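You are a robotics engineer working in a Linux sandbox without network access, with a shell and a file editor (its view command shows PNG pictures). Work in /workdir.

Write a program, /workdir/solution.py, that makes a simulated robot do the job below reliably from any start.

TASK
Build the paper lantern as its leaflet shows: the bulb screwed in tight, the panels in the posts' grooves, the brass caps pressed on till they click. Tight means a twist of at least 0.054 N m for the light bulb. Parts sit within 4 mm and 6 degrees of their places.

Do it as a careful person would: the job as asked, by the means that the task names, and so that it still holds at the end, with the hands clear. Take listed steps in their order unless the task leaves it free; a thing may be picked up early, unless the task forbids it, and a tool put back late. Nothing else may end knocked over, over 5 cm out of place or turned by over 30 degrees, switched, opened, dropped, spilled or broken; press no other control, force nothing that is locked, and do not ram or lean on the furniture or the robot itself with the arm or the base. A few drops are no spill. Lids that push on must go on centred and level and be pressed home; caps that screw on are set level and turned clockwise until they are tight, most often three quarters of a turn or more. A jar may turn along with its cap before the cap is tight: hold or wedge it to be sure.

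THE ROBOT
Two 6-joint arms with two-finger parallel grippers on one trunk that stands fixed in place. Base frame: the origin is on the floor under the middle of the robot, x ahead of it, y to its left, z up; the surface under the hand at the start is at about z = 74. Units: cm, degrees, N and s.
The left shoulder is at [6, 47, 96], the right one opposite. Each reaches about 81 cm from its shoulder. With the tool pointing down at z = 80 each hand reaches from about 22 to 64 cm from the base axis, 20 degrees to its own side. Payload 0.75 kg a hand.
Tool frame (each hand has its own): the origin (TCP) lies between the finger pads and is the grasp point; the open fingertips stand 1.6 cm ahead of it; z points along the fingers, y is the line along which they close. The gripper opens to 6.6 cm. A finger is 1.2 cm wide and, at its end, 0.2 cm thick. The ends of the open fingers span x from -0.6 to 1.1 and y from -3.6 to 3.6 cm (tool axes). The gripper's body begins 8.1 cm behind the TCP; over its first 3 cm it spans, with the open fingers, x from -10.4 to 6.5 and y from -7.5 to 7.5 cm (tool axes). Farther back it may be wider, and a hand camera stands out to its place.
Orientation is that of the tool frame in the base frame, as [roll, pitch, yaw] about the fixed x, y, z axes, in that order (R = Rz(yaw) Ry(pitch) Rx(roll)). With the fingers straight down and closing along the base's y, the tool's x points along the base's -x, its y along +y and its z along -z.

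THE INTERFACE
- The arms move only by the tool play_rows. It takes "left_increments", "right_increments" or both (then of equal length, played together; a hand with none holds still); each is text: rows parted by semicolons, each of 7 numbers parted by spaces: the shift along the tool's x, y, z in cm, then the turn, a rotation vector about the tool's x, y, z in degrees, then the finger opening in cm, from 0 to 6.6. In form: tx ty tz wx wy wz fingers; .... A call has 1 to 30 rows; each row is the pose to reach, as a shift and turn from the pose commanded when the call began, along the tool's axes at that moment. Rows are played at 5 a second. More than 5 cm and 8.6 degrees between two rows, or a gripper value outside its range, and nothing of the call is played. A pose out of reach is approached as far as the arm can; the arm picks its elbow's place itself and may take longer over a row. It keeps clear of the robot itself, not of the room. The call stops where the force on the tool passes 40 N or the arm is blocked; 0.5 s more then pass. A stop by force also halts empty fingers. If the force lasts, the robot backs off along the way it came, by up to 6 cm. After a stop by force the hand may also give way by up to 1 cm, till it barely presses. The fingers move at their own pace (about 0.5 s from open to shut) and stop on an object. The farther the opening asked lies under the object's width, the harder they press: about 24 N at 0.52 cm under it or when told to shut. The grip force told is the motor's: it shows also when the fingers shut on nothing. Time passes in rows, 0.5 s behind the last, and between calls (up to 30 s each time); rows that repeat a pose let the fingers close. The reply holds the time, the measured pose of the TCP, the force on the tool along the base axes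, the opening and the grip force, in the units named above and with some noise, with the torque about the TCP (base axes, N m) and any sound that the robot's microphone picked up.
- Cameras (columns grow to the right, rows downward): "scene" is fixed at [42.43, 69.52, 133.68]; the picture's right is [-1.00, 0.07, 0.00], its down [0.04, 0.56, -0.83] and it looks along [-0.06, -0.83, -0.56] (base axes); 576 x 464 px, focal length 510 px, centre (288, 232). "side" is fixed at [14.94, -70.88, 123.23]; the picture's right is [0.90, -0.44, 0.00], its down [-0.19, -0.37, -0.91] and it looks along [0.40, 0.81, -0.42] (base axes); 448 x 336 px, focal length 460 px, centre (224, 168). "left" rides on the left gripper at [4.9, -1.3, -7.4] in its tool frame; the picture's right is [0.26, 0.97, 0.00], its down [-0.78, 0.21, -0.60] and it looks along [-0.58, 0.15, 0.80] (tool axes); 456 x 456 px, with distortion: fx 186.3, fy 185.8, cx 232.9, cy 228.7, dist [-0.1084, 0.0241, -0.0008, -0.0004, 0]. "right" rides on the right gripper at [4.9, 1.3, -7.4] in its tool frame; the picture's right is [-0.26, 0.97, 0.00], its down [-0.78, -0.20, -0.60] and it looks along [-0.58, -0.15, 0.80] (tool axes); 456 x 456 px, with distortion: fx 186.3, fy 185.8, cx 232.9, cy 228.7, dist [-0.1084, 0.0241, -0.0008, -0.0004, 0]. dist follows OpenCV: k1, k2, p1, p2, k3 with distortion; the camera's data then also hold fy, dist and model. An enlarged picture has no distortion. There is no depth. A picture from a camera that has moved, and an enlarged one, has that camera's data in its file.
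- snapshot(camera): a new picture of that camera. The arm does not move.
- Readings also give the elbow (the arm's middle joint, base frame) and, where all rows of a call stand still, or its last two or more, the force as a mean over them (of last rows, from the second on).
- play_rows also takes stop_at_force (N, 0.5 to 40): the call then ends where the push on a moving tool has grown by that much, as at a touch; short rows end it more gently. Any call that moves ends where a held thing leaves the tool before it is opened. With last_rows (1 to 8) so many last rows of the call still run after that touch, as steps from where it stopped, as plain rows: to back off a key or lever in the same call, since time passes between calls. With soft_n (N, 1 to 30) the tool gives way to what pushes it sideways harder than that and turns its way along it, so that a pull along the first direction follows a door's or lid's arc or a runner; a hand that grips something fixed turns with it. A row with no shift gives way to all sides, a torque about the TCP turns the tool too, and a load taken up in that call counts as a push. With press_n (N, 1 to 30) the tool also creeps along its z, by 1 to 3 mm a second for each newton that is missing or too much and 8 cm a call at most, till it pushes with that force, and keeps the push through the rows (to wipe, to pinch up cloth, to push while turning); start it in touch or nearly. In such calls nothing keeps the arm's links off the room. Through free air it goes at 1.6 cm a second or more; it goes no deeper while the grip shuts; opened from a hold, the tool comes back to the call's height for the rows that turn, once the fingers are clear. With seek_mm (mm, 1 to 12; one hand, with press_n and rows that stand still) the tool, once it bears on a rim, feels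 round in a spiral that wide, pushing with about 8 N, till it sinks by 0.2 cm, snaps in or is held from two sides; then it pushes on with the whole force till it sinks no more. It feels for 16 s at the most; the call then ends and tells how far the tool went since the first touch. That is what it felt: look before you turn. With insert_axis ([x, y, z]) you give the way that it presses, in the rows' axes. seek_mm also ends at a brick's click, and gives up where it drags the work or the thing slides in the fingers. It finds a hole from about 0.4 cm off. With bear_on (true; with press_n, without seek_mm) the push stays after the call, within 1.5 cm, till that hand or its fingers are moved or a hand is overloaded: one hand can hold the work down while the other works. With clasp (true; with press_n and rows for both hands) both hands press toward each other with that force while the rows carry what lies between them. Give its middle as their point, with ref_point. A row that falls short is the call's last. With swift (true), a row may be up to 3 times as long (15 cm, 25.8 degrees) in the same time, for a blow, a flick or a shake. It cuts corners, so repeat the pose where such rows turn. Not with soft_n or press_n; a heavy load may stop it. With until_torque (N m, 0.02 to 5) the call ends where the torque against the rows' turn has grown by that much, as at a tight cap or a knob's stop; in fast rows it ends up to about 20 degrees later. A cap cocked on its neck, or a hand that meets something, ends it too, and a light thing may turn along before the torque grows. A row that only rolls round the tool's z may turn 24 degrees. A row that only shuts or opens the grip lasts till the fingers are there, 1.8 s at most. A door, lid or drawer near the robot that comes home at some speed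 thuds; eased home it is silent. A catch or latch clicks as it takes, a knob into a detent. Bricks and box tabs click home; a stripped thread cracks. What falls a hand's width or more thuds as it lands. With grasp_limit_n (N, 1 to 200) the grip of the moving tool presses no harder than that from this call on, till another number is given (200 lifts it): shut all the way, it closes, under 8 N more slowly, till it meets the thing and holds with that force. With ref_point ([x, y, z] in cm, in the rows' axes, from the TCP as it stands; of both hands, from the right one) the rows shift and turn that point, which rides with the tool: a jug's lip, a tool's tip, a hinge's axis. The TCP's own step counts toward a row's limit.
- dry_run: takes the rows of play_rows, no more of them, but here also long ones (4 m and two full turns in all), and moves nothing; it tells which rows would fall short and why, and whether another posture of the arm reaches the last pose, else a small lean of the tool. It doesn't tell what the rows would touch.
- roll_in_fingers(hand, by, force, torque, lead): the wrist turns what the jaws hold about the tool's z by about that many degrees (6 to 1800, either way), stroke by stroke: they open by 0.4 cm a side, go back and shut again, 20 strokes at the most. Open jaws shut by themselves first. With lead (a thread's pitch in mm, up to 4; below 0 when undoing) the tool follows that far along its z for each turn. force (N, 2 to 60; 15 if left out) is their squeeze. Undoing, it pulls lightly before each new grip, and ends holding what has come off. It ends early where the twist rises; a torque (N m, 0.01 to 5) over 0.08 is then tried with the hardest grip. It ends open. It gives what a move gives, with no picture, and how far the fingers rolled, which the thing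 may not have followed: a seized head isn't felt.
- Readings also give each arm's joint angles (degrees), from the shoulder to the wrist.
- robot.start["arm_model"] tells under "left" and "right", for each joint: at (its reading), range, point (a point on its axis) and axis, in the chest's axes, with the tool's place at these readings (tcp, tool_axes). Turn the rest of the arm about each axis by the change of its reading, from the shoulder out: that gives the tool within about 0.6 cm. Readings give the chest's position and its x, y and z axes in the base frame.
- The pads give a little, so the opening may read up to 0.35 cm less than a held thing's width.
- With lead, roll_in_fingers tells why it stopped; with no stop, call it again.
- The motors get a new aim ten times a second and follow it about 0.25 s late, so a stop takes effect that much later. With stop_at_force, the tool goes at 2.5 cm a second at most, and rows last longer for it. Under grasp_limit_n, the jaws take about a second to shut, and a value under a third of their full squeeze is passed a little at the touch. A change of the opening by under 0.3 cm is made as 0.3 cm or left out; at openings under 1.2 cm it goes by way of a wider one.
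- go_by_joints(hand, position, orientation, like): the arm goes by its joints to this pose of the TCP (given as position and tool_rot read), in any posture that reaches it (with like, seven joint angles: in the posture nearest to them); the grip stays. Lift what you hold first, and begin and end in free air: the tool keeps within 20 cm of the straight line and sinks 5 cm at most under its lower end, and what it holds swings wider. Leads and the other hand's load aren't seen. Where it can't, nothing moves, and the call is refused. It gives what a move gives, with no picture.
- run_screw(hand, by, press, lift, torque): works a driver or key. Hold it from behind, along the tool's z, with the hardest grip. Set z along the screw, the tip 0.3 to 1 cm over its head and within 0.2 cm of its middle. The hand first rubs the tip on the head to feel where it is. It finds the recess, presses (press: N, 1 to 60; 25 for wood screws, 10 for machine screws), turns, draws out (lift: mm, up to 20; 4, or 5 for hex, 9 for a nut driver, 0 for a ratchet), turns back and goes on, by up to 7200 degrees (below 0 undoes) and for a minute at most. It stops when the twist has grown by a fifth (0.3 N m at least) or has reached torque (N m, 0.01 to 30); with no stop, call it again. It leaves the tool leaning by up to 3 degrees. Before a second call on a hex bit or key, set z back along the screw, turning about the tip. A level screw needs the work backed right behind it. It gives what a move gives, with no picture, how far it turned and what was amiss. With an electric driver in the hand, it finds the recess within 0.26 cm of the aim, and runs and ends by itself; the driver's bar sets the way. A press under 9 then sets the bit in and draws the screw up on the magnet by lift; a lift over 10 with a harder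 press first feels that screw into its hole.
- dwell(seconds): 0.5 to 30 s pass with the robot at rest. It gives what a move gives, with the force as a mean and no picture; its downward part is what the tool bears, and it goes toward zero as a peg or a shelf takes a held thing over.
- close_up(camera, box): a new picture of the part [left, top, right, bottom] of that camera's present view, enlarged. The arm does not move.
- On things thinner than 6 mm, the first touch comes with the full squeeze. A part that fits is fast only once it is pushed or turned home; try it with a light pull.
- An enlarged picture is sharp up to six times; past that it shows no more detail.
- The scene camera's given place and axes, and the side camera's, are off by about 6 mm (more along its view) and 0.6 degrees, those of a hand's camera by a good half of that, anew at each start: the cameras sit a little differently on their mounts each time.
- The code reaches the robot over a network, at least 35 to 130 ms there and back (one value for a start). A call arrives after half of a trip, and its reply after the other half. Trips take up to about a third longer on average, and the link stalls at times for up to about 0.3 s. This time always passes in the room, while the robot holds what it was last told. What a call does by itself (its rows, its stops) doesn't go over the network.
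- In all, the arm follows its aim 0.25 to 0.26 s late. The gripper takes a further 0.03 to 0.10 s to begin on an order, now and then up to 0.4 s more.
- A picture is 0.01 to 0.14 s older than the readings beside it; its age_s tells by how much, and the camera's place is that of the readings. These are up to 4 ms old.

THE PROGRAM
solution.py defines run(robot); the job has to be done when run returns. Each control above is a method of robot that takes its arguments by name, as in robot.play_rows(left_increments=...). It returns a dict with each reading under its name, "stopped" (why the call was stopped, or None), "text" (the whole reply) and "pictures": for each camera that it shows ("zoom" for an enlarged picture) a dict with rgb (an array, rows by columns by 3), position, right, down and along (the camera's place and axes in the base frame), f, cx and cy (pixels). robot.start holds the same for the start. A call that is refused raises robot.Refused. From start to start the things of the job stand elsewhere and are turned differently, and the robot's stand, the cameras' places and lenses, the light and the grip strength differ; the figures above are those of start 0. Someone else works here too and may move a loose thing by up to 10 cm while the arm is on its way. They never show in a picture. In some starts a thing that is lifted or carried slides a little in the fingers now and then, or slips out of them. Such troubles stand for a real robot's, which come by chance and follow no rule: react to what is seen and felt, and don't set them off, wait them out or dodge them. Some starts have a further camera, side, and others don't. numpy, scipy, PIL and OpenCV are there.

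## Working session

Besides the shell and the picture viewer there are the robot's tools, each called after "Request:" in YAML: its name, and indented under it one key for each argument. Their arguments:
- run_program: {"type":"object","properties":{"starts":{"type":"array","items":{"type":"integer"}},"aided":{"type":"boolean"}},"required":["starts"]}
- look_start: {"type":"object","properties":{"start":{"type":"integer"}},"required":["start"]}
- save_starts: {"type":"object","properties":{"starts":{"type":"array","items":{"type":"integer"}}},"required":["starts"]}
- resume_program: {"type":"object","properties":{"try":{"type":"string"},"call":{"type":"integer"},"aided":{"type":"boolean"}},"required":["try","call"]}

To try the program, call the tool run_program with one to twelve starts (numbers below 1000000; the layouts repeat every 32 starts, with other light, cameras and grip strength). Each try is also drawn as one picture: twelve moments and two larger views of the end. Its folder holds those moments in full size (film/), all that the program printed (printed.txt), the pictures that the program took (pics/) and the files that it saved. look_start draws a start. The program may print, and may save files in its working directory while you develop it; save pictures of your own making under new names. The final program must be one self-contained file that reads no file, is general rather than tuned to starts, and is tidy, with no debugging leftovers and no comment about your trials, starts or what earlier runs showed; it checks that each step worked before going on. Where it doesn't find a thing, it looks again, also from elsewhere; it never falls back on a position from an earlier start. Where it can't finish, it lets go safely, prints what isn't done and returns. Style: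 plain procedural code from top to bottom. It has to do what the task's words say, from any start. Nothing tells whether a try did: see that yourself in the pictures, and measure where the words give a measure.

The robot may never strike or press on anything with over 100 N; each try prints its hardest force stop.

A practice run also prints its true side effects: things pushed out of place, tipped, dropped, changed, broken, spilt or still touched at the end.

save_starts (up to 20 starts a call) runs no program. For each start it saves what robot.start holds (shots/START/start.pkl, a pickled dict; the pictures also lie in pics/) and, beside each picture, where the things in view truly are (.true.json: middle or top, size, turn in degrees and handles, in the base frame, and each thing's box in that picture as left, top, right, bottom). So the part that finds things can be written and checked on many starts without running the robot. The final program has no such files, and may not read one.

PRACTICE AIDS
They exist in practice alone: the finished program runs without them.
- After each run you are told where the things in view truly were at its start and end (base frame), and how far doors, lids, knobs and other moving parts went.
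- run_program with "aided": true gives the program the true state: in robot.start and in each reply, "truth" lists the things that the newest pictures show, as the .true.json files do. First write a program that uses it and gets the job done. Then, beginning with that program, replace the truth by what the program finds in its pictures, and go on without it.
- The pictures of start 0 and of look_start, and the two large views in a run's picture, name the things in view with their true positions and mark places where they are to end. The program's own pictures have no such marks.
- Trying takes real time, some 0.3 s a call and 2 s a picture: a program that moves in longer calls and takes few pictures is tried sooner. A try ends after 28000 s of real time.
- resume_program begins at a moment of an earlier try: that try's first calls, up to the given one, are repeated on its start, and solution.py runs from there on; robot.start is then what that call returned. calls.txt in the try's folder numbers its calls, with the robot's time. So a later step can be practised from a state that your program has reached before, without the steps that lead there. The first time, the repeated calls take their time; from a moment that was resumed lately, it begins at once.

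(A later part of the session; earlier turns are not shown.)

Request:
run_program:
  starts: [48,49,50,51,53,54,55,56,58,59,84,89]

```text
start 48: the program ran to its end; ended at 1192 s after 701 calls; force stops 0; side effects: none; picture: runs/044_start48/film.png
truly, at the start (base frame, cm): lantern base middle [53.2, 0.3, 76.4], turned 87.0 degrees; lantern post middle [35.5, 23.3, 82.8], turned -90.0 degrees; lantern post middle [35.5, 18.1, 82.8], turned 90.0 degrees; lantern post middle [35.5, 12.9, 82.8], turned 0.0 degrees; lantern post middle [35.5, 7.7, 82.8], turned -90.0 degrees; paper panel middle [47.3, 20.0, 81.1], turned -90.0 degrees; paper panel middle [51.7, 20.0, 81.1], turned -90.0 degrees; paper panel middle [55.3, 20.0, 81.1], turned -90.0 degrees; paper panel middle [59.7, 20.0, 81.1], turned -90.0 degrees; lantern top frame middle [53.8, -18.5, 76.3], turned 100.0 degrees; light bulb middle [34.6, -23.0, 75.5], turned 4.0 degrees; brass post cap middle [34.4, -12.9, 74.8], turned 46.0 degrees; brass post cap middle [36.5, -7.2, 74.8], turned 4.0 degrees; brass post cap middle [34.4, -3.0, 74.8], turned -36.0 degrees; brass post cap middle [42.5, -19.0, 74.8], turned -48.0 degrees; yellow valve middle [36.6, -29.3, 78.2], turned -90.0 degrees
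truly, at the end (base frame, cm): lantern base middle [45.2, 6.2, 76.4], turned 84.0 degrees; lantern post middle [51.1, 11.0, 83.6], turned 174.0 degrees; lantern post middle [50.0, 0.3, 83.6], turned 84.0 degrees; lantern post middle [40.3, 12.1, 83.6], turned -96.0 degrees; lantern post middle [39.2, 1.3, 83.6], turned -6.0 degrees; paper panel middle [39.8, 6.8, 83.5], turned -96.0 degrees; paper panel middle [45.8, 11.6, 83.5], turned -6.0 degrees; paper panel middle [50.6, 5.6, 83.5], turned -96.0 degrees; paper panel middle [44.6, 0.8, 83.5], turned -6.0 degrees; lantern top frame middle [45.2, 6.3, 92.6], turned 84.0 degrees; light bulb middle [45.2, 6.2, 80.7], turned -92.0 degrees; brass post cap middle [40.3, 12.1, 92.7], turned -126.0 degrees; brass post cap middle [50.0, 0.3, 92.7], turned -107.0 degrees; brass post cap middle [51.1, 11.0, 92.7], turned 83.0 degrees; brass post cap middle [39.2, 1.3, 92.7], turned -176.0 degrees; tube shield middle [36.6, -34.8, 78.3], turned 90.0 degrees
The lantern is built.

start 49: the program ran to its end; ended at 1087 s after 652 calls; force stops 1, the hardest at 59 N; side effects: none; picture: runs/044_start49/film.png
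truly, at the start (base frame, cm): lantern base middle [49.4, -19.3, 76.4], turned -80.0 degrees; lantern post middle [35.5, 3.3, 82.8], turned -90.0 degrees; lantern post middle [35.5, -1.9, 82.8], turned 90.0 degrees; lantern post middle [35.5, -7.1, 82.8], turned 0.0 degrees; lantern post middle [35.5, -12.3, 82.8], turned -90.0 degrees; paper panel middle [47.3, 0.0, 81.1], turned -90.0 degrees; paper panel middle [51.7, 0.0, 81.1], turned -90.0 degrees; paper panel middle [55.3, 0.0, 81.1], turned -90.0 degrees; paper panel middle [59.7, 0.0, 81.1], turned -90.0 degrees; lantern top frame middle [48.1, -37.4, 76.3], turned 83.0 degrees; light bulb middle [33.8, -43.7, 75.5], turned -18.0 degrees; brass post cap middle [37.1, -25.3, 74.8], turned 101.0 degrees; brass post cap middle [41.4, 4.9, 74.8], turned 79.0 degrees; brass post cap middle [62.6, -22.9, 74.8], turned 136.0 degrees; brass post cap middle [65.8, -8.9, 74.8], turned -98.0 degrees; yellow valve middle [36.6, -49.3, 78.2], turned -90.0 degrees
truly, at the end (base frame, cm): lantern base middle [45.1, -17.9, 76.4], turned -119.0 degrees; lantern post middle [47.2, -25.3, 83.6], turned 61.0 degrees; lantern post middle [52.5, -15.8, 83.6], turned 151.0 degrees; lantern post middle [37.7, -20.0, 83.6], turned -29.0 degrees; lantern post middle [43.0, -10.6, 83.6], turned -119.0 degrees; paper panel middle [42.4, -22.6, 83.5], turned -29.0 degrees; paper panel middle [49.8, -20.6, 83.5], turned -120.0 degrees; paper panel middle [40.4, -15.2, 83.5], turned -119.0 degrees; paper panel middle [47.7, -13.2, 83.5], turned -29.0 degrees; lantern top frame middle [45.1, -17.9, 92.6], turned 61.0 degrees; light bulb middle [45.1, -17.9, 80.7], turned -60.0 degrees; brass post cap middle [52.5, -15.8, 92.7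], turned -105.0 degrees; brass post cap middle [43.0, -10.6, 92.7], turned 92.0 degrees; brass post cap middle [37.6, -20.0, 92.7], turned 150.0 degrees; brass post cap middle [47.2, -25.3, 92.7], turned -24.0 degrees
Trouble: the fingers have met something.
Trouble: frame is no longer in the hand.
Trouble: cap 4 has moved.
The lantern is built.

start 50: the program ran to its end; ended at 717 s after 390 calls; force stops 0; side effects: none; picture: runs/044_start50/film.png
truly, at the start (base frame, cm): lantern base middle [45.1, -6.9, 76.4], turned -92.0 degrees; lantern post middle [30.5, 13.3, 82.8], turned -90.0 degrees; lantern post middle [30.5, 8.1, 82.8], turned 90.0 degrees; lantern post middle [30.5, 2.9, 82.8], turned 0.0 degrees; lantern post middle [30.5, -2.3, 82.8], turned -90.0 degrees; paper panel middle [42.3, 10.0, 81.1], turned -90.0 degrees; paper panel middle [46.7, 10.0, 81.1], turned -90.0 degrees; paper panel middle [50.3, 10.0, 81.1], turned -90.0 degrees; paper panel middle [54.7, 10.0, 81.1], turned -90.0 degrees; lantern top frame middle [45.0, -24.7, 76.3], turned -168.0 degrees; light bulb middle [30.5, -19.8, 75.5], turned 132.0 degrees; brass post cap middle [61.2, -21.2, 74.8], turned -30.0 degrees; brass post cap middle [60.6, -13.9, 74.8], turned 156.0 degrees; brass post cap middle [31.5, -9.1, 74.8], turned 93.0 degrees; brass post cap middle [25.6, -13.1, 74.8], turned -77.0 degrees; white valve middle [37.2, -39.2, 78.2], turned -90.0 degrees
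truly, at the end (base frame, cm): lantern base middle [42.7, -5.9, 76.4], turned -91.0 degrees; lantern post middle [37.2, -11.2, 83.6], turned -1.0 degrees; lantern post middle [48.2, -0.7, 83.6], turned 179.0 degrees; lantern post middle [48.0, -11.4, 83.6], turned 89.0 degrees; lantern post middle [37.4, -0.5, 83.6], turned -91.0 degrees; paper panel middle [42.7, -11.3, 83.5], turned 179.0 degrees; paper panel middle [42.9, -0.6, 83.5], turned -1.0 degrees; paper panel middle [50.9, 10.0, 81.1], turned -90.0 degrees; paper panel middle [37.3, -5.8, 83.5], turned -91.0 degrees; lantern top frame middle [45.0, -24.7, 76.3], turned -168.0 degrees; light bulb middle [42.7, -5.9, 80.7], turned -102.0 degrees; brass post cap middle [61.2, -21.2, 74.8], turned -30.0 degrees; brass post cap middle [60.6, -13.9, 74.8], turned 156.0 degrees; brass post cap middle [31.5, -9.1, 74.8], turned 93.0 degrees; brass post cap middle [25.6, -13.1, 74.8], turned -77.0 degrees; yellow valve middle [31.6, -39.2, 78.2], turned -90.0 degrees
Trouble: panel 3 is out of reach.
Trouble: panel 3 is out of reach.
Trouble: panel 3 is out of reach.
Trouble: panel 3 is out of reach.
Trouble: panel 3 is out of reach.
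Trouble: panel 3 is out of reach.
Trouble: panel 3 is out of reach.
Stopped: a step has failed again and again.
Not done: panel, frame, cap.

start 51: the program ran to its end; ended at 301 s after 172 calls; force stops 0; side effects: none; picture: runs/044_start51/film.png
truly, at the start (base frame, cm): lantern base middle [50.0, 0.8, 76.4], turned 180.0 degrees; lantern post middle [30.5, 18.3, 82.8], turned -90.0 degrees; lantern post middle [30.5, 13.1, 82.8], turned 90.0 degrees; lantern post middle [30.5, 7.9, 82.8], turned 0.0 degrees; lantern post middle [30.5, 2.7, 82.8], turned -90.0 degrees; paper panel middle [42.3, 15.0, 81.1], turned -90.0 degrees; paper panel middle [46.7, 15.0, 81.1], turned -90.0 degrees; paper panel middle [50.3, 15.0, 81.1], turned -90.0 degrees; paper panel middle [54.7, 15.0, 81.1], turned -90.0 degrees; lantern top frame middle [44.7, -16.9, 76.3], turned 164.0 degrees; light bulb middle [36.4, 6.2, 75.5], turned 137.0 degrees; brass post cap middle [35.6, 11.8, 74.8], turned 158.0 degrees; brass post cap middle [40.5, -28.4, 74.8], turned 133.0 degrees; brass post cap middle [61.4, -8.6, 74.8], turned -128.0 degrees; brass post cap middle [38.5, -5.2, 74.8], turned 52.0 degrees; white valve middle [37.2, -34.3, 78.2], turned -90.0 degrees
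truly, at the end (base frame, cm): lantern base middle [50.1, 0.7, 76.4], turned 180.0 degrees; lantern post middle [30.5, 18.3, 82.8], turned -90.0 degrees; lantern post middle [30.5, 13.1, 82.8], turned 90.0 degrees; lantern post middle [30.5, 7.9, 82.8], turned 0.0 degrees; lantern post middle [30.5, 2.7, 82.8], turned -90.0 degrees; paper panel middle [42.3, 15.0, 81.1], turned -90.0 degrees; paper panel middle [46.7, 15.0, 81.1], turned -90.0 degrees; paper panel middle [50.3, 15.0, 81.1], turned -90.0 degrees; paper panel middle [54.7, 15.0, 81.1], turned -90.0 degrees; lantern top frame middle [56.9, -22.6, 76.3], turned 120.0 degrees; light bulb middle [50.1, 0.7, 81.5], turned -146.0 degrees; brass post cap middle [35.6, 11.8, 74.8], turned 158.0 degrees; brass post cap middle [40.5, -28.4, 74.8], turned 133.0 degrees; brass post cap middle [61.4, -8.6, 74.8], turned -128.0 degrees; brass post cap middle [44.8, -25.8, 74.8], turned -59.0 degrees; yellow valve middle [31.6, -34.3, 78.2], turned -90.0 degrees
Trouble: there is no room to turn the bulb.
Trouble: there is no room to turn the bulb.
Trouble: there is no room to turn the bulb.
Trouble: there is no room to turn the bulb.
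Trouble: there is no room to turn the bulb.
Trouble: there is no room to turn the bulb.
Trouble: there is no room to turn the bulb.
Stopped: a step has failed again and again.
Not done: bulb, post, panel, frame, cap.

start 53: the program ran to its end; ended at 1147 s after 651 calls; force stops 0; side effects: none; picture: runs/044_start53/film.png
truly, at the start (base frame, cm): lantern base middle [51.9, -2.2, 76.4], turned 116.0 degrees; lantern post middle [30.5, 18.3, 82.8], turned -90.0 degrees; lantern post middle [30.5, 13.1, 82.8], turned 90.0 degrees; lantern post middle [30.5, 7.9, 82.8], turned 0.0 degrees; lantern post middle [30.5, 2.7, 82.8], turned -90.0 degrees; paper panel middle [42.3, 15.0, 81.1], turned -90.0 degrees; paper panel middle [46.7, 15.0, 81.1], turned -90.0 degrees; paper panel middle [50.3, 15.0, 81.1], turned -90.0 degrees; paper panel middle [54.7, 15.0, 81.1], turned -90.0 degrees; lantern top frame middle [49.7, -21.9, 76.3], turned -83.0 degrees; light bulb middle [36.8, -24.6, 75.5], turned -112.0 degrees; brass post cap middle [31.6, -15.3, 74.8], turned 92.0 degrees; brass post cap middle [36.5, -5.1, 74.8], turned 109.0 degrees; brass post cap middle [24.9, 15.8, 74.8], turned -120.0 degrees; brass post cap middle [29.6, -5.1, 74.8], turned -103.0 degrees; yellow valve middle [31.6, -34.3, 78.2], turned -90.0 degrees
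truly, at the end (base frame, cm): lantern base middle [40.3, 1.6, 76.4], turned 90.0 degrees; lantern post middle [34.9, -3.8, 83.6], turned 0.0 degrees; lantern post middle [45.7, 7.0, 83.6], turned 180.0 degrees; lantern post middle [45.6, -3.8, 83.6], turned 89.0 degrees; lantern post middle [34.9, 7.0, 83.6], turned -90.0 degrees; paper panel middle [40.3, 7.0, 83.5], turned -1.0 degrees; paper panel middle [34.8, 1.6, 83.5], turned -90.0 degrees; paper panel middle [40.2, -3.8, 83.5], turned 0.0 degrees; paper panel middle [45.7, 1.5, 83.5], turned -90.0 degrees; lantern top frame middle [40.2, 1.6, 92.6], turned 90.0 degrees; light bulb middle [40.3, 1.6, 80.7], turned -49.0 degrees; brass post cap middle [34.9, -3.7, 92.7], turned -150.0 degrees; brass post cap middle [34.9, 7.0, 92.7], turned -163.0 degrees; brass post cap middle [45.7, 6.9, 92.7], turned -72.0 degrees; brass post cap middle [45.6, -3.8, 92.7], turned -116.0 degrees; yellow valve middle [31.6, -34.3, 78.2], turned -90.0 degrees
The lantern is built.

start 54: the program ran to its end; ended at 1121 s after 650 calls; force stops 1, the hardest at 45 N; side effects: none; picture: runs/044_start54/film.png
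truly, at the start (base frame, cm): lantern base middle [44.2, -3.9, 76.4], turned -94.0 degrees; lantern post middle [30.5, 18.3, 82.8], turned -90.0 degrees; lantern post middle [30.5, 13.1, 82.8], turned 90.0 degrees; lantern post middle [30.5, 7.9, 82.8], turned 0.0 degrees; lantern post middle [30.5, 2.7, 82.8], turned -90.0 degrees; paper panel middle [42.3, 15.0, 81.1], turned -90.0 degrees; paper panel middle [46.7, 15.0, 81.1], turned -90.0 degrees; paper panel middle [50.3, 15.0, 81.1], turned -90.0 degrees; paper panel middle [54.7, 15.0, 81.1], turned -90.0 degrees; lantern top frame middle [50.5, -21.7, 76.3], turned -70.0 degrees; light bulb middle [28.4, -15.4, 75.5], turned 83.0 degrees; brass post cap middle [30.9, -7.7, 74.8], turned -102.0 degrees; brass post cap middle [33.1, -12.3, 74.8], turned -26.0 degrees; brass post cap middle [26.8, 23.3, 74.8], turned 159.0 degrees; brass post cap middle [38.3, -21.6, 74.8], turned 7.0 degrees; yellow valve middle [31.6, -34.3, 78.2], turned -90.0 degrees
truly, at the end (base frame, cm): lantern base middle [39.9, 2.2, 76.4], turned -90.0 degrees; lantern post middle [34.5, -3.2, 83.6], turned 0.0 degrees; lantern post middle [45.4, 7.6, 83.6], turned 179.0 degrees; lantern post middle [45.3, -3.2, 83.6], turned 89.0 degrees; lantern post middle [34.5, 7.6, 83.6], turned -90.0 degrees; paper panel middle [45.4, 2.1, 83.5], turned -90.0 degrees; paper panel middle [34.5, 2.2, 83.5], turned -91.0 degrees; paper panel middle [39.8, -3.3, 83.5], turned 0.0 degrees; paper panel middle [39.9, 7.6, 83.5], turned 0.0 degrees; lantern top frame middle [39.9, 2.2, 92.6], turned 90.0 degrees; light bulb middle [39.9, 2.2, 80.7], turned 144.0 degrees; brass post cap middle [34.4, -3.2, 92.7], turned -180.0 degrees; brass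 post cap middle [45.4, 7.6, 92.7], turned -89.0 degrees; brass post cap middle [34.5, 7.6, 92.7], turned -168.0 degrees; brass post cap middle [45.3, -3.2, 92.7], turned -63.0 degrees; yellow valve middle [31.6, -34.3, 78.2], turned -90.0 degrees
The lantern is built.

start 55: the program ran to its end; ended at 1036 s after 577 calls; force stops 0; side effects: none; picture: runs/044_start55/film.png
truly, at the start (base frame, cm): lantern base middle [55.6, 21.7, 76.4], turned 13.0 degrees; lantern post middle [35.5, 43.3, 82.8], turned -90.0 degrees; lantern post middle [35.5, 38.1, 82.8], turned 90.0 degrees; lantern post middle [35.5, 32.9, 82.8], turned 0.0 degrees; lantern post middle [35.5, 27.7, 82.8], turned -90.0 degrees; paper panel middle [47.3, 40.0, 81.1], turned -90.0 degrees; paper panel middle [51.7, 40.0, 81.1], turned -90.0 degrees; paper panel middle [55.3, 40.0, 81.1], turned -90.0 degrees; paper panel middle [59.7, 40.0, 81.1], turned -90.0 degrees; lantern top frame middle [53.7, 2.3, 76.3], turned -89.0 degrees; light bulb middle [37.1, 22.2, 75.5], turned 14.0 degrees; brass post cap middle [39.5, 5.9, 74.8], turned -29.0 degrees; brass post cap middle [30.7, -4.0, 74.8], turned -167.0 degrees; brass post cap middle [43.5, 15.4, 74.8], turned 148.0 degrees; brass post cap middle [33.0, 7.4, 74.8], turned 117.0 degrees; yellow valve middle [36.6, -9.3, 78.2], turned -90.0 degrees
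truly, at the end (base frame, cm): lantern base middle [51.1, 25.0, 76.4], turned 13.0 degrees; lantern post middle [47.1, 18.5, 83.6], turned 13.0 degrees; lantern post middle [55.1, 31.6, 83.6], turned -167.0 degrees; lantern post middle [44.6, 29.0, 83.6], turned -77.0 degrees; lantern post middle [57.6, 21.0, 83.6], turned 103.0 degrees; paper panel middle [52.3, 19.7, 83.5], turned 14.0 degrees; paper panel middle [56.3, 26.3, 83.5], turned -77.0 degrees; paper panel middle [45.8, 23.8, 83.5], turned -77.0 degrees; paper panel middle [49.8, 30.2, 83.5], turned 14.0 degrees; lantern top frame middle [51.1, 25.0, 92.6], turned -77.0 degrees; light bulb middle [51.1, 25.0, 80.7], turned -71.0 degrees; brass post cap middle [55.2, 31.6, 92.7], turned 89.0 degrees; brass post cap middle [47.0, 18.4, 92.7], turned -122.0 degrees; brass post cap middle [57.6, 21.0, 92.7], turned 103.0 degrees; brass post cap middle [44.6, 29.0, 92.7], turned 177.0 degrees
Trouble: panel 3 is no longer in the hand.
The lantern is built.

start 56: the program ran to its end; ended at 1240 s after 757 calls; force stops 1, the hardest at 40 N; side effects: none; picture: runs/044_start56/film.png
truly, at the start (base frame, cm): lantern base middle [43.0, 3.6, 76.4], turned -81.0 degrees; lantern post middle [30.5, 23.3, 82.8], turned -90.0 degrees; lantern post middle [30.5, 18.1, 82.8], turned 90.0 degrees; lantern post middle [30.5, 12.9, 82.8], turned 0.0 degrees; lantern post middle [30.5, 7.7, 82.8], turned -90.0 degrees; paper panel middle [42.3, 20.0, 81.1], turned -90.0 degrees; paper panel middle [46.7, 20.0, 81.1], turned -90.0 degrees; paper panel middle [50.3, 20.0, 81.1], turned -90.0 degrees; paper panel middle [54.7, 20.0, 81.1], turned -90.0 degrees; lantern top frame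 middle [52.9, -15.9, 76.3], turned 108.0 degrees; light bulb middle [30.2, -23.1, 75.5], turned 178.0 degrees; brass post cap middle [38.7, -9.1, 74.8], turned 108.0 degrees; brass post cap middle [25.8, -14.5, 74.8], turned 23.0 degrees; brass post cap middle [37.3, 16.5, 74.8], turned -137.0 degrees; brass post cap middle [56.6, -3.5, 74.8], turned 108.0 degrees; yellow valve middle [31.6, -29.3, 78.2], turned -90.0 degrees
truly, at the end (base frame, cm): lantern base middle [39.7, 5.4, 76.4], turned -90.0 degrees; lantern post middle [34.3, 0.0, 83.6], turned 0.0 degrees; lantern post middle [34.3, 10.8, 83.6], turned -90.0 degrees; lantern post middle [45.1, -0.1, 83.6], turned 90.0 degrees; lantern post middle [45.1, 10.7, 83.6], turned 180.0 degrees; paper panel middle [34.3, 5.5, 83.5], turned 90.0 degrees; paper panel middle [39.7, 10.8, 83.5], turned 180.0 degrees; paper panel middle [39.7, 0.0, 83.5], turned -1.0 degrees; paper panel middle [45.1, 5.3, 83.5], turned -90.0 degrees; lantern top frame middle [39.7, 5.4, 92.6], turned 89.0 degrees; light bulb middle [39.7, 5.4, 80.7], turned -63.0 degrees; brass post cap middle [34.3, 0.0, 92.7], turned 152.0 degrees; brass post cap middle [34.3, 10.9, 92.7], turned -166.0 degrees; brass post cap middle [45.1, 10.7, 92.7], turned 99.0 degrees; brass post cap middle [45.1, -0.1, 92.7], turned -60.0 degrees; tube shield middle [31.6, -34.8, 78.3], turned 90.0 degrees
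The lantern is built.

start 58: the program ran to its end; ended at 1069 s after 550 calls; force stops 0; side effects: none; picture: runs/044_start58/film.png
truly, at the start (base frame, cm): lantern base middle [50.2, 2.0, 76.4], turned 8.0 degrees; lantern post middle [30.5, 23.3, 82.8], turned -90.0 degrees; lantern post middle [30.5, 18.1, 82.8], turned 90.0 degrees; lantern post middle [30.5, 12.9, 82.8], turned 0.0 degrees; lantern post middle [30.5, 7.7, 82.8], turned -90.0 degrees; paper panel middle [42.3, 20.0, 81.1], turned -90.0 degrees; paper panel middle [46.7, 20.0, 81.1], turned -90.0 degrees; paper panel middle [50.3, 20.0, 81.1], turned -90.0 degrees; paper panel middle [54.7, 20.0, 81.1], turned -90.0 degrees; lantern top frame middle [48.4, -17.3, 76.3], turned -93.0 degrees; light bulb middle [35.5, -2.7, 75.5], turned 71.0 degrees; brass post cap middle [38.0, -11.7, 74.8], turned 9.0 degrees; brass post cap middle [36.6, 10.0, 74.8], turned -119.0 degrees; brass post cap middle [63.5, 10.8, 74.8], turned 92.0 degrees; brass post cap middle [37.2, -22.2, 74.8], turned -53.0 degrees; yellow valve middle [31.6, -29.2, 78.2], turned -90.0 degrees
truly, at the end (base frame, cm): lantern base middle [29.4, -3.7, 76.4], turned -1.0 degrees; lantern post middle [23.9, -8.9, 83.6], turned -1.0 degrees; lantern post middle [24.1, 1.7, 83.6], turned -91.0 degrees; lantern post middle [34.7, -9.2, 83.6], turned 89.0 degrees; lantern post middle [34.9, 1.6, 83.6], turned 179.0 degrees; paper panel middle [34.8, -3.7, 83.5], turned 90.0 degrees; paper panel middle [46.7, 20.0, 81.1], turned -90.0 degrees; paper panel middle [29.4, 1.6, 83.5], turned 180.0 degrees; paper panel middle [25.5, 22.8, 78.9], turned -100.0 degrees; lantern top frame middle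 [48.4, -17.3, 76.3], turned -93.0 degrees; light bulb middle [29.4, -3.7, 80.7], turned -74.0 degrees; brass post cap middle [37.3, -17.7, 74.8], turned -90.0 degrees; brass post cap middle [36.6, 10.0, 74.8], turned -119.0 degrees; brass post cap middle [63.5, 10.8, 74.8], turned 92.0 degrees; brass post cap middle [37.2, -22.2, 74.8], turned -53.0 degrees; tube shield middle [31.6, -34.7, 78.3], turned 90.0 degrees
Trouble: panel 4 is not seen in the hand.
Trouble: panel 4 is no longer in the hand.
Trouble: panel 4 is not found.
Trouble: panel 4 is not found.
Trouble: panel 4 is not found.
Trouble: panel 4 is not found.
Trouble: panel 4 is not found.
Stopped: a step has failed again and again.
Not done: panel, frame, cap.

start 59: the program ran to its end; ended at 1143 s after 642 calls; force stops 0; side effects: none; picture: runs/044_start59/film.png
truly, at the start (base frame, cm): lantern base middle [49.7, 2.8, 76.4], turned 33.0 degrees; lantern post middle [30.5, 23.3, 82.8], turned -90.0 degrees; lantern post middle [30.5, 18.1, 82.8], turned 90.0 degrees; lantern post middle [30.5, 12.9, 82.8], turned 0.0 degrees; lantern post middle [30.5, 7.7, 82.8], turned -90.0 degrees; paper panel middle [42.3, 20.0, 81.1], turned -90.0 degrees; paper panel middle [46.7, 20.0, 81.1], turned -90.0 degrees; paper panel middle [50.3, 20.0, 81.1], turned -90.0 degrees; paper panel middle [54.7, 20.0, 81.1], turned -90.0 degrees; lantern top frame middle [49.2, -16.7, 76.3], turned 74.0 degrees; light bulb middle [35.2, -0.6, 75.5], turned -73.0 degrees; brass post cap middle [26.7, -8.5, 74.8], turned 174.0 degrees; brass post cap middle [35.7, 11.7, 74.8], turned -160.0 degrees; brass post cap middle [36.5, 23.5, 74.8], turned -16.0 degrees; brass post cap middle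 [37.6, -11.5, 74.8], turned -51.0 degrees; white valve middle [37.2, -29.3, 78.2], turned -90.0 degrees
truly, at the end (base frame, cm): lantern base middle [46.1, 6.6, 76.4], turned 0.0 degrees; lantern post middle [40.7, 1.2, 83.6], turned 0.0 degrees; lantern post middle [51.5, 1.1, 83.6], turned 90.0 degrees; lantern post middle [51.5, 11.9, 83.6], turned 180.0 degrees; lantern post middle [40.7, 12.0, 83.6], turned -90.0 degrees; paper panel middle [40.7, 6.6, 83.5], turned -90.0 degrees; paper panel middle [46.1, 1.1, 83.5], turned 0.0 degrees; paper panel middle [46.1, 12.0, 83.5], turned 0.0 degrees; paper panel middle [51.5, 6.5, 83.5], turned -90.0 degrees; lantern top frame middle [46.1, 6.5, 92.6], turned 90.0 degrees; light bulb middle [46.1, 6.6, 80.7], turned -106.0 degrees; brass post cap middle [40.7, 1.2, 92.7], turned -44.0 degrees; brass post cap middle [51.5, 11.9, 92.7], turned 89.0 degrees; brass post cap middle [40.7, 12.0, 92.7], turned 162.0 degrees; brass post cap middle [51.5, 1.1, 92.7], turned 12.0 degrees; tube shield middle [31.6, -34.8, 78.3], turned 90.0 degrees
Trouble: cap 3 is not where it was.
The lantern is built.

start 84: the program ran to its end; ended at 1227 s after 637 calls; force stops 0; side effects: none; picture: runs/044_start84/film.png
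truly, at the start (base frame, cm): lantern base middle [50.5, 2.0, 76.4], turned -90.0 degrees; lantern post middle [35.5, 23.3, 82.8], turned -90.0 degrees; lantern post middle [35.5, 18.1, 82.8], turned 90.0 degrees; lantern post middle [35.5, 12.9, 82.8], turned 0.0 degrees; lantern post middle [35.5, 7.7, 82.8], turned -90.0 degrees; paper panel middle [47.3, 20.0, 81.1], turned -90.0 degrees; paper panel middle [51.7, 20.0, 81.1], turned -90.0 degrees; paper panel middle [55.3, 20.0, 81.1], turned -90.0 degrees; paper panel middle [59.7, 20.0, 81.1], turned -90.0 degrees; lantern top frame middle [50.0, -16.2, 76.3], turned 43.0 degrees; light bulb middle [38.3, -2.1, 75.5], turned -109.0 degrees; brass post cap middle [60.5, 7.3, 74.8], turned 130.0 degrees; brass post cap middle [31.0, -11.1, 74.8], turned 134.0 degrees; brass post cap middle [30.4, 3.8, 74.8], turned -14.0 degrees; brass post cap middle [32.0, -2.4, 74.8], turned -15.0 degrees; yellow valve middle [36.6, -29.3, 78.2], turned -90.0 degrees
truly, at the end (base frame, cm): lantern base middle [36.5, -5.9, 76.4], turned -106.0 degrees; lantern post middle [29.8, -9.6, 83.6], turned -16.0 degrees; lantern post middle [32.8, 0.8, 83.6], turned -106.0 degrees; lantern post middle [43.2, -2.2, 83.6], turned 164.0 degrees; lantern post middle [40.2, -12.6, 83.6], turned 74.0 degrees; paper panel middle [38.0, -0.8, 83.5], turned 164.0 degrees; paper panel middle [31.3, -4.4, 83.5], turned -106.0 degrees; paper panel middle [35.0, -11.1, 83.5], turned -16.0 degrees; paper panel middle [41.7, -7.4, 83.5], turned -106.0 degrees; lantern top frame middle [36.5, -5.9, 92.6], turned 74.0 degrees; light bulb middle [36.5, -5.9, 80.7], turned -37.0 degrees; brass post cap middle [32.8, 0.8, 92.7], turned 74.0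 degrees; brass post cap middle [29.8, -9.6, 92.7], turned -139.0 degrees; brass post cap middle [40.2, -12.6, 92.7], turned -78.0 degrees; brass post cap middle [43.2, -2.2, 92.7], turned 12.0 degrees
The lantern is built.

start 89: the program ran to its end; ended at 1352 s after 737 calls; force stops 0; side effects: none; picture: runs/044_start89/film.png
truly, at the start (base frame, cm): lantern base middle [48.6, 3.1, 76.4], turned 8.0 degrees; lantern post middle [35.5, 23.3, 82.8], turned -90.0 degrees; lantern post middle [35.5, 18.1, 82.8], turned 90.0 degrees; lantern post middle [35.5, 12.9, 82.8], turned 0.0 degrees; lantern post middle [35.5, 7.7, 82.8], turned -90.0 degrees; paper panel middle [47.3, 20.0, 81.1], turned -90.0 degrees; paper panel middle [51.7, 20.0, 81.1], turned -90.0 degrees; paper panel middle [55.3, 20.0, 81.1], turned -90.0 degrees; paper panel middle [59.7, 20.0, 81.1], turned -90.0 degrees; lantern top frame middle [56.2, -16.6, 76.3], turned -109.0 degrees; light bulb middle [31.0, -26.1, 75.5], turned -68.0 degrees; brass post cap middle [44.3, -14.6, 74.8], turned 7.0 degrees; brass post cap middle [35.7, -0.4, 74.8], turned 101.0 degrees; brass post cap middle [35.1, 31.3, 74.8], turned 29.0 degrees; brass post cap middle [60.3, 1.9, 74.8], turned 116.0 degrees; yellow valve middle [36.6, -29.2, 78.2], turned -90.0 degrees
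truly, at the end (base frame, cm): lantern base middle [36.2, -5.8, 76.4], turned -14.0 degrees; lantern post middle [29.6, -9.7, 83.6], turned -14.0 degrees; lantern post middle [32.2, 0.8, 83.6], turned -104.0 degrees; lantern post middle [42.7, -1.9, 83.6], turned 166.0 degrees; lantern post middle [40.1, -12.4, 83.6], turned 76.0 degrees; paper panel middle [30.9, -4.5, 83.5], turned 76.0 degrees; paper panel middle [37.4, -0.5, 83.5], turned -14.0 degrees; paper panel middle [34.9, -11.1, 83.5], turned -14.0 degrees; paper panel middle [41.5, -7.1, 83.5], turned -104.0 degrees; lantern top frame middle [36.2, -5.8, 92.6], turned -104.0 degrees; light bulb middle [36.2, -5.8, 80.7], turned -45.0 degrees; brass post cap middle [40.2, -12.5, 92.7], turned -49.0 degrees; brass post cap middle [29.6, -9.7, 92.7], turned 121.0 degrees; brass post cap middle [32.2, 0.8, 92.7], turned -150.0 degrees; brass post cap middle [42.7, -1.9, 92.7], turned 79.0 degrees
Trouble: frame is no longer in the hand.
The lantern is built.
```

```bash
cd /workdir
cat lg; ./lg 044_start51 | cut -c1-170 | head -60
```

```text
#!/bin/bash
# lg RUN [see] : the log of a run, without the ordinary sightings
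for f in /workdir/runs/$1*/log.txt; do echo "== $f"; if [ -n "$2" ]; then cat $f; else awk '!/   see /||/REJECTED|WIDER/' $f; fi | sed 's/np.float64//g' | cut -c1-230; done
== /workdir/runs/044_start51/log.txt
[4 8s] ===== find 
[6 8s]    see 6 scene base q0.17 n636 s1 REJECTED [ 0.3   0.42 -0.4 ] [ 0.1  0.4 -5.3]
[6 8s]   -> examine scene camera base [49.5 -0.5] True [51.   -0.52 74.  ] yaw 0.5 tilt 0.0
[8 8s] ===== find 
[10 8s]   -> examine scene camera racks [30.  11.5] True [30.6   9.71 73.99] yaw 0.1 tilt 0.0
[10 8s] ===== calibrate left
[32 61s]   -> calibrate left [ 0.4  -0.17  0.1  -0.81 -0.69 -0.35] sd [0.57 0.23 0.18 0.09 0.1  0.35]
[33 66s] ===== calibrate right
[54 115s]   -> calibrate right [-0.7  -0.31 -0.03  3.4  -0.02 -1.3 ] sd [0.57 0.24 0.18 0.09 0.08 0.35]
[55 120s] ===== locate_racks
[57 125s]   -> examine right camera racks [30.6   9.71] True [30.45 10.47 73.98] yaw 0.1 tilt 0.1
[58 125s]   -> locate_racks [30.46 10.46 73.98] yaw 0.3 tilt 0.1
[58 125s] ===== read_grooves
[60 130s]   -> note_grooves post 1 read yaw -88
[60 130s]   -> note_grooves post 2 read yaw 1
[60 130s]   -> note_grooves post 3 read yaw 91
[60 130s]   -> note_grooves post 4 [1. 0.]
[62 134s]   -> note_grooves post 4 read yaw -89
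[64 143s] ===== check_places 
[69 143s] ===== find 
[71 143s]    see 71 scene bulb q0.17 n189 s2 REJECTED [-0.19 -0.28 -0.95] [-1.6 -1.2  0.7]
[71 143s]    see 71 scene bulb q0.27 n193 s3 REJECTED [0.09 1.01 0.46] [11.6 -0.7 -2.1]
[71 143s]    see 71 scene bulb q0.29 n197 s4 REJECTED [ 0.16 -0.91  0.82] [-14.1   0.6   2.5]
[71 143s]    see 71 scene bulb q0.19 n230 s1 REJECTED [-0.1  -0.3  -0.54] [-2.8  1.6  0.6]
[71 143s]    see 71 scene bulb q0.19 n213 s1 REJECTED [ 0.11 -0.34  0.59] [-2.7 -0.2  0.5]
[71 143s]    see 71 scene bulb q0.17 n185 s3 REJECTED [-0.22 -0.57 -1.09] [ 1.5 -0.5  0.2]
[71 143s]    see 71 scene bulb q0.15 n223 s4 REJECTED [-0.1   0.45 -0.52] [-5.1  3.   0.9]
[71 143s]    see 71 scene bulb q0.16 n225 s2 REJECTED [-0.16 -0.23 -0.83] [-5.4  0.4  0.8]
[71 143s]    see 71 scene bulb q0.10 n223 s2 REJECTED [-0.01  0.41 -0.07] [ 7.9 -1.9 -1.5]
[71 143s]   -> examine scene camera bulb [36.67  6.42] True [32.83  6.69 74.8 ] yaw -2.4 tilt 76.4
[72 143s]    see 72 scene frame q0.08 n898 s1 REJECTED [-0.75  0.11  0.01] [-0.1 -0.  -0.9]
[72 143s]    see 72 scene frame q0.07 n925 s1 REJECTED [ 0.74 -0.28  0.01] [0.  0.1 4.1]
[72 143s]   -> examine scene camera frame [ 45.1  -17.11] True [ 44.8  -17.07  73.99] yaw -16.1 tilt 0.3
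[73 143s]    see 73 scene cap 1 q0.26 n117 s0 REJECTED [ 0.    0.14 -0.05] [-3.1 -0.4 -0.1]
[73 143s]    see 73 scene cap 1 q0.27 n123 s1 REJECTED [ 0.    0.41 -0.19] [ 4.3  1.1 -0. ]
[73 143s]    see 73 scene cap 1 q0.42 n94 s2 REJECTED [-0.    0.12 -0.2 ] [10.1 -0.3  0. ]
[73 143s]    see 73 scene cap 1 q0.32 n124 s3 REJECTED [0.   0.45 0.11] [-3.5 -2.4 -0.1]
[73 143s]    see 73 scene cap 1 q0.24 n92 s3 REJECTED [ 0.01 -0.52  0.54] [-5.4  0.7 -0.1]
[73 143s]    see 73 scene cap 1 q0.32 n92 s1 REJECTED [ 0.    0.32 -0.1 ] [ 4.  -0.3 -0. ]
[73 143s]    see 73 scene cap 1 q0.29 n122 s0 REJECTED [ 0.   -0.08  0.01] [ 2.  -0.2  0. ]
[73 143s]    see 73 scene cap 1 q0.35 n92 s2 REJECTED [ 0.   -0.49  0.47] [-1.6  0.9 -0. ]
[73 143s]    see 73 scene cap 1 q0.26 n128 s1 REJECTED [-0.   -0.39  0.11] [-7.4  0.3  0.1]
[73 143s]    see 73 scene cap 1 q0.29 n93 s1 REJECTED [ 0.01 -0.41  0.  ] [ 0.3 -0.6  1.9]
[73 143s]    see 73 scene cap 1 q0.26 n92 s5 REJECTED [0.   0.89 0.33] [ 1.4  1.3 -0. ]
[73 143s]   -> examine scene camera cap 1 [36.19 11.92] True [37.06 11.38 74.85] yaw 160.3 tilt 95.3
[74 143s]    see 74 scene cap 2 q0.41 n78 s4 REJECTED [-0.   -0.29  0.68] [ 6.1 -1.2 -0. ]
[74 143s]    see 74 scene cap 2 q0.38 n94 s5 REJECTED [ 0.01  0.68 -0.41] [16.3  0.5 -0.1]
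[74 143s]    see 74 scene cap 2 q0.36 n72 s4 REJECTED [ 0.01  0.77 -0.11] [ 4.6 -1.9 -0.1]
[74 143s]    see 74 scene cap 2 q0.33 n78 s2 REJECTED [ 0.01 -0.58  0.1 ] [ 2.5 -0.2  0. ]
[74 143s]    see 74 scene cap 2 q0.31 n101 s1 REJECTED [0.   0.41 0.03] [-0.3  0.7 -0. ]
[74 143s]    see 74 scene cap 2 q0.36 n103 s2 REJECTED [-0.    0.28 -0.14] [-6.3  1.   0.1]
[74 143s]    see 74 scene cap 2 q0.37 n75 s1 REJECTED [ 0.   -0.07  0.34] [-0.9  0.8  0.2]
[74 143s]    see 74 scene cap 2 q0.31 n104 s1 REJECTED [-0.   -0.14 -0.33] [ 4.9 -0.1 -0. ]
[74 143s]    see 74 scene cap 2 q0.38 n80 s2 REJECTED [-0.32  0.01 -0.  ] [-2.4 -0.3  1.9]
[74 143s]   -> examine scene camera cap 2 [61.63 -8.66] True [62.52 -7.78 74.85] yaw -128.2 tilt 90.2
[75 143s]    see 75 scene cap 3 q0.39 n91 s1 REJECTED [0.01 0.14 0.09] [-0.1 -1.8  0. ]
[75 143s]    see 75 scene cap 3 q0.36 n96 s2 REJECTED [ 0.01 -0.37 -0.5 ] [ 1.  -1.  -0.4]
[75 143s]    see 75 scene cap 3 q0.33 n65 s1 REJECTED [ 0.01 -0.25  0.42] [ 0.3 -0.6 -0. ]
[75 143s]    see 75 scene cap 3 q0.33 n92 s9 REJECTED [ 0.01  0.94 -0.6 ] [-3.4  2.5  0. ]
```

```bash
cd /workdir && ./lg 044_start51 | grep -v " see " | cut -c1-170 | awk '/choose_site/{p=1} p' | head -60; echo; ./lg 044_start50 | grep -v " see " | grep -E "=====|choose_site|pick_up l|pick_up r|keep_site|slide_base|Trouble" | cut -c1-170 | tail -42
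```

```text
[76 143s]   -> choose_site [34.58 -9.08 74.06] yaw 0.0 tilt 0.0 cpu 86
[76 143s] ===== set_base 
[76 143s] pick_up right frame lean 10 az 164 at [-0.3   0.    4.08] [ 44.8  -17.06  73.99] yaw -16.1 tilt 0.3
[83 189s]   -> line_up None sd 0.200 mm [ 446.1 -172.2  782.8] deg [  0.3  -0.6 -15.8]
[83 189s]   -> pick_up width 1.30
[83 189s] put_down right [ 57.04 -22.81  74.06] yaw -60.0 tilt 0.0
[88 193s]   -> line_up None sd 0.080 mm [ 570.3 -228.6  786.2] deg [ -0.1   0.2 -60. ]
[89 194s]   -> hover mm [0.3 0.2 0.6] deg [0.  0.2 0.1]
[90 196s]   -> ease_in mm [ 0.9 -0.2  0.1] deg [-0.1  0.1 -0.1] F [-0. -0. -2.] read [-4.  -1.7  4.7]
[90 196s] let_go right frame [ 57.06 -22.89  74.06] yaw -60.1 tilt 0.1 lean 10 az 122
[93 198s] pick_up right cap 4 lean -1 az -138 at [-0.95  0.    1.6 ] [37.71 -6.32 74.85] yaw 50.8 tilt 91.3
[100 212s]   -> line_up None sd 0.111 mm [376.8 -63.2 790.4] deg [-40.4  83.7  40.4]
[100 212s]   -> pick_up width 1.57
[100 212s] put_down right [ 43.85 -26.32  74.91] yaw 30.0 tilt 90.0
[102 212s] lose cap 3
[108 220s]   -> examine left camera cap 3 [ 41.02 -28.63] True [ 41.5  -29.35  74.85] yaw 132.3 tilt 89.6
[110 223s]   -> line_up None sd 0.128 mm [ 438.7 -263.8  794.7] deg [-24.1  87.9  23.3]
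[111 224s]   -> hover mm [-0.  -0.8 -1.2] deg [-0.2  0.1 -0.1]
[112 226s]   -> ease_in mm [ 0.6 -0.8 -2.1] deg [-0.3  0.3 -0.1] F [-0. -0. -1.] read [-0.3 -1.2  5.4]
[112 226s] let_go right cap 4 [ 43.7  -26.49  74.84] yaw 30.3 tilt 90.3 lean 0 az 115
[115 228s] slide_base [50.18  0.75 74.06] yaw -0.4 tilt 0.0 -> [34.58 -9.08 74.06] yaw -0.0 tilt 0.0
[122 243s]   -> ease_in mm [ 2.8 -0.7 -0.1] deg [-0.5 -0.9  0.4] F [0. 0. 0.] read [  8.5  14.1 -11.1]
[123 243s]   -> watch_base 0.56 [50.5   0.8  74.07] yaw 0.3 tilt 1.1
[124 245s]   -> ease_in mm [-0.6 -0.9 -0.4] deg [ 0.2 -0.  -0.4] F [-0.  -0.  -6.5] read [-5.5 -7.6  3.9]
[124 245s] let_go right base [50.44  0.71 74.02] yaw -0.1 tilt 0.2 lean 30 az 14
[127 248s]   -> slide_base [50.39  0.74 74.06] yaw -0.0 tilt 0.0
[127 248s] CHECKPOINT set_base 0
[127 248s] ===== fit_next bulb
[127 248s] pick_up right bulb lean -29 az 105 at [-0.24 -0.14  5.72] [32.78  6.62 74.8 ] yaw -2.3 tilt 76.4
[136 264s]   -> line_up None sd 0.137 mm [327.8  65.  792.7] deg [ 0.5 80.7 -6.7]
[136 264s]   -> pick_up width 3.40
[139 272s]   -> line_up base sd 0.062 mm [ 2.1 -1.2 78.1] deg [-2.8  0.6 43.6]
[143 276s]   -> hover mm [-0.6 -0.1 -1.4] deg [-0.1  0.1 -0. ]
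[144 277s]   -> ease_in mm [-1.2 -1.1  0.7] deg [-0.4 -0.1  0.3] F [-0. -0. -2.] read [-7.3 -5.3  9.8]
[145 277s]   -> line_up base sd 0.117 mm [-1.7  1.6 39.2] deg [ 2.1  1.3 47.4]
[145 277s] let_go right bulb [50.    0.74 77.97] yaw 47.2 tilt 2.4 lean 77 az 77
[148 280s]   -> is_seated bulb 0 True mm [-0.   0.6  0.8] deg [-0.9 -0.3 42.1]
[148 280s] CHECKPOINT fit_next 1
[148 280s] ===== screw_bulb
[148 280s] !! Trouble: there is no room to turn the bulb.
[148 280s] !! Trouble: there is no room to turn the bulb.
[148 280s] !! Trouble: there is no room to turn the bulb.
[153 280s] lose cap 3
[157 280s]   -> examine scene camera cap 3 [ 41.01 -29.13] False 
[160 287s]   -> examine left camera cap 3 [ 40.52 -28.13] True [ 41.38 -29.34  74.85] yaw 132.7 tilt 89.7
[160 287s] !! Trouble: there is no room to turn the bulb.
[160 287s] !! Trouble: there is no room to turn the bulb.
[165 287s] lose cap 3
[169 287s]   -> examine scene camera cap 3 [ 41.01 -29.64] False 
[170 287s]   -> examine scene camera cap 3 [ 40.02 -27.14] True [ 40.14 -27.24  74.85] yaw -79.2 tilt 89.3
[170 287s] !! Trouble: there is no room to turn the bulb.
[170 287s] !! Trouble: there is no room to turn the bulb.
[170 287s] !! Stopped: a step has failed again and again.
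[172 301s] !! Not done: bulb, post, panel, frame, cap.
[172 301s] END real 660s cpu 107s

[4 8s] ===== find 
[12 8s] ===== find 
[14 8s] ===== calibrate left
[36 70s] ===== calibrate right
[59 132s] ===== locate_racks
[62 136s] ===== read_grooves
[68 154s] ===== check_places 
[73 154s] ===== find 
[86 165s]   -> choose_site [42.01 -4.79 74.01] yaw 0.0 tilt 0.0 cpu 111
[86 165s] ===== set_base 
[86 165s] slide_base [45.16 -6.71 74.01] yaw -1.7 tilt 0.0 -> [42.01 -4.79 74.01] yaw 0.0 tilt 0.0
[109 224s]   -> slide_base [42.63 -4.85 74.01] yaw 0.3 tilt 0.0
[109 224s] ===== fit_next bulb
[109 224s] pick_up right bulb lean 26 az 132 at [-0.5   0.    5.33] [ 27.96 -16.85  74.83] yaw -46.7 tilt 75.7
[126 255s] ===== screw_bulb
[200 376s] ===== keep_site 
[200 376s] keep_site site [42.01 -4.79 74.01] yaw 0.0 tilt 0.0 base [42.6  -5.41 74.02] yaw -0.5 tilt 0.1
[200 376s] ===== fit_next post
[200 376s] pick_up right post 3 lean 40 az 2 at [-0.   -0.23 11.19] [30.31  8.51 74.  ] yaw 92.0 tilt 0.1
[223 416s] ===== fit_next post
[223 416s] pick_up left post 4 lean 40 az 180 at [-0.   -0.23 14.19] [30.16 13.74 74.01] yaw -90.2 tilt 0.3
[244 453s] ===== fit_next post
[244 453s] pick_up right post 1 lean 20 az 91 at [-0.28  0.   11.1 ] [30.45 -1.87 73.98] yaw -88.6 tilt 0.2
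[272 494s] ===== fit_next post
[272 494s] pick_up right post 2 lean 30 az 2 at [0.26 0.   9.65] [30.39  3.33 74.  ] yaw 1.5 tilt 0.1
[296 537s] ===== fit_next panel
[296 537s] pick_up right panel 1 lean -40 az 89 at [ 1.27 -0.   12.91] [42.41 10.57 74.43] yaw 90.8 tilt 1.8
[322 594s] ===== fit_next panel
[322 594s] pick_up left panel 2 lean -50 az -90 at [-1.31  0.   12.87] [46.42 10.59 74.43] yaw 90.9 tilt 1.7
[350 660s] ===== fit_next panel
[350 660s] pick_up left panel 4 lean 30 az -92 at [ 3.49 -0.   13.25] [54.49 10.65 74.48] yaw 90.8 tilt 1.6
[376 707s] ===== fit_next panel
[376 707s] !! Trouble: panel 3 is out of reach.
[378 710s] !! Trouble: panel 3 is out of reach.
[378 710s] !! Trouble: panel 3 is out of reach.
[383 710s] !! Trouble: panel 3 is out of reach.
[383 710s] !! Trouble: panel 3 is out of reach.
[388 710s] !! Trouble: panel 3 is out of reach.
[388 710s] !! Trouble: panel 3 is out of reach.
```

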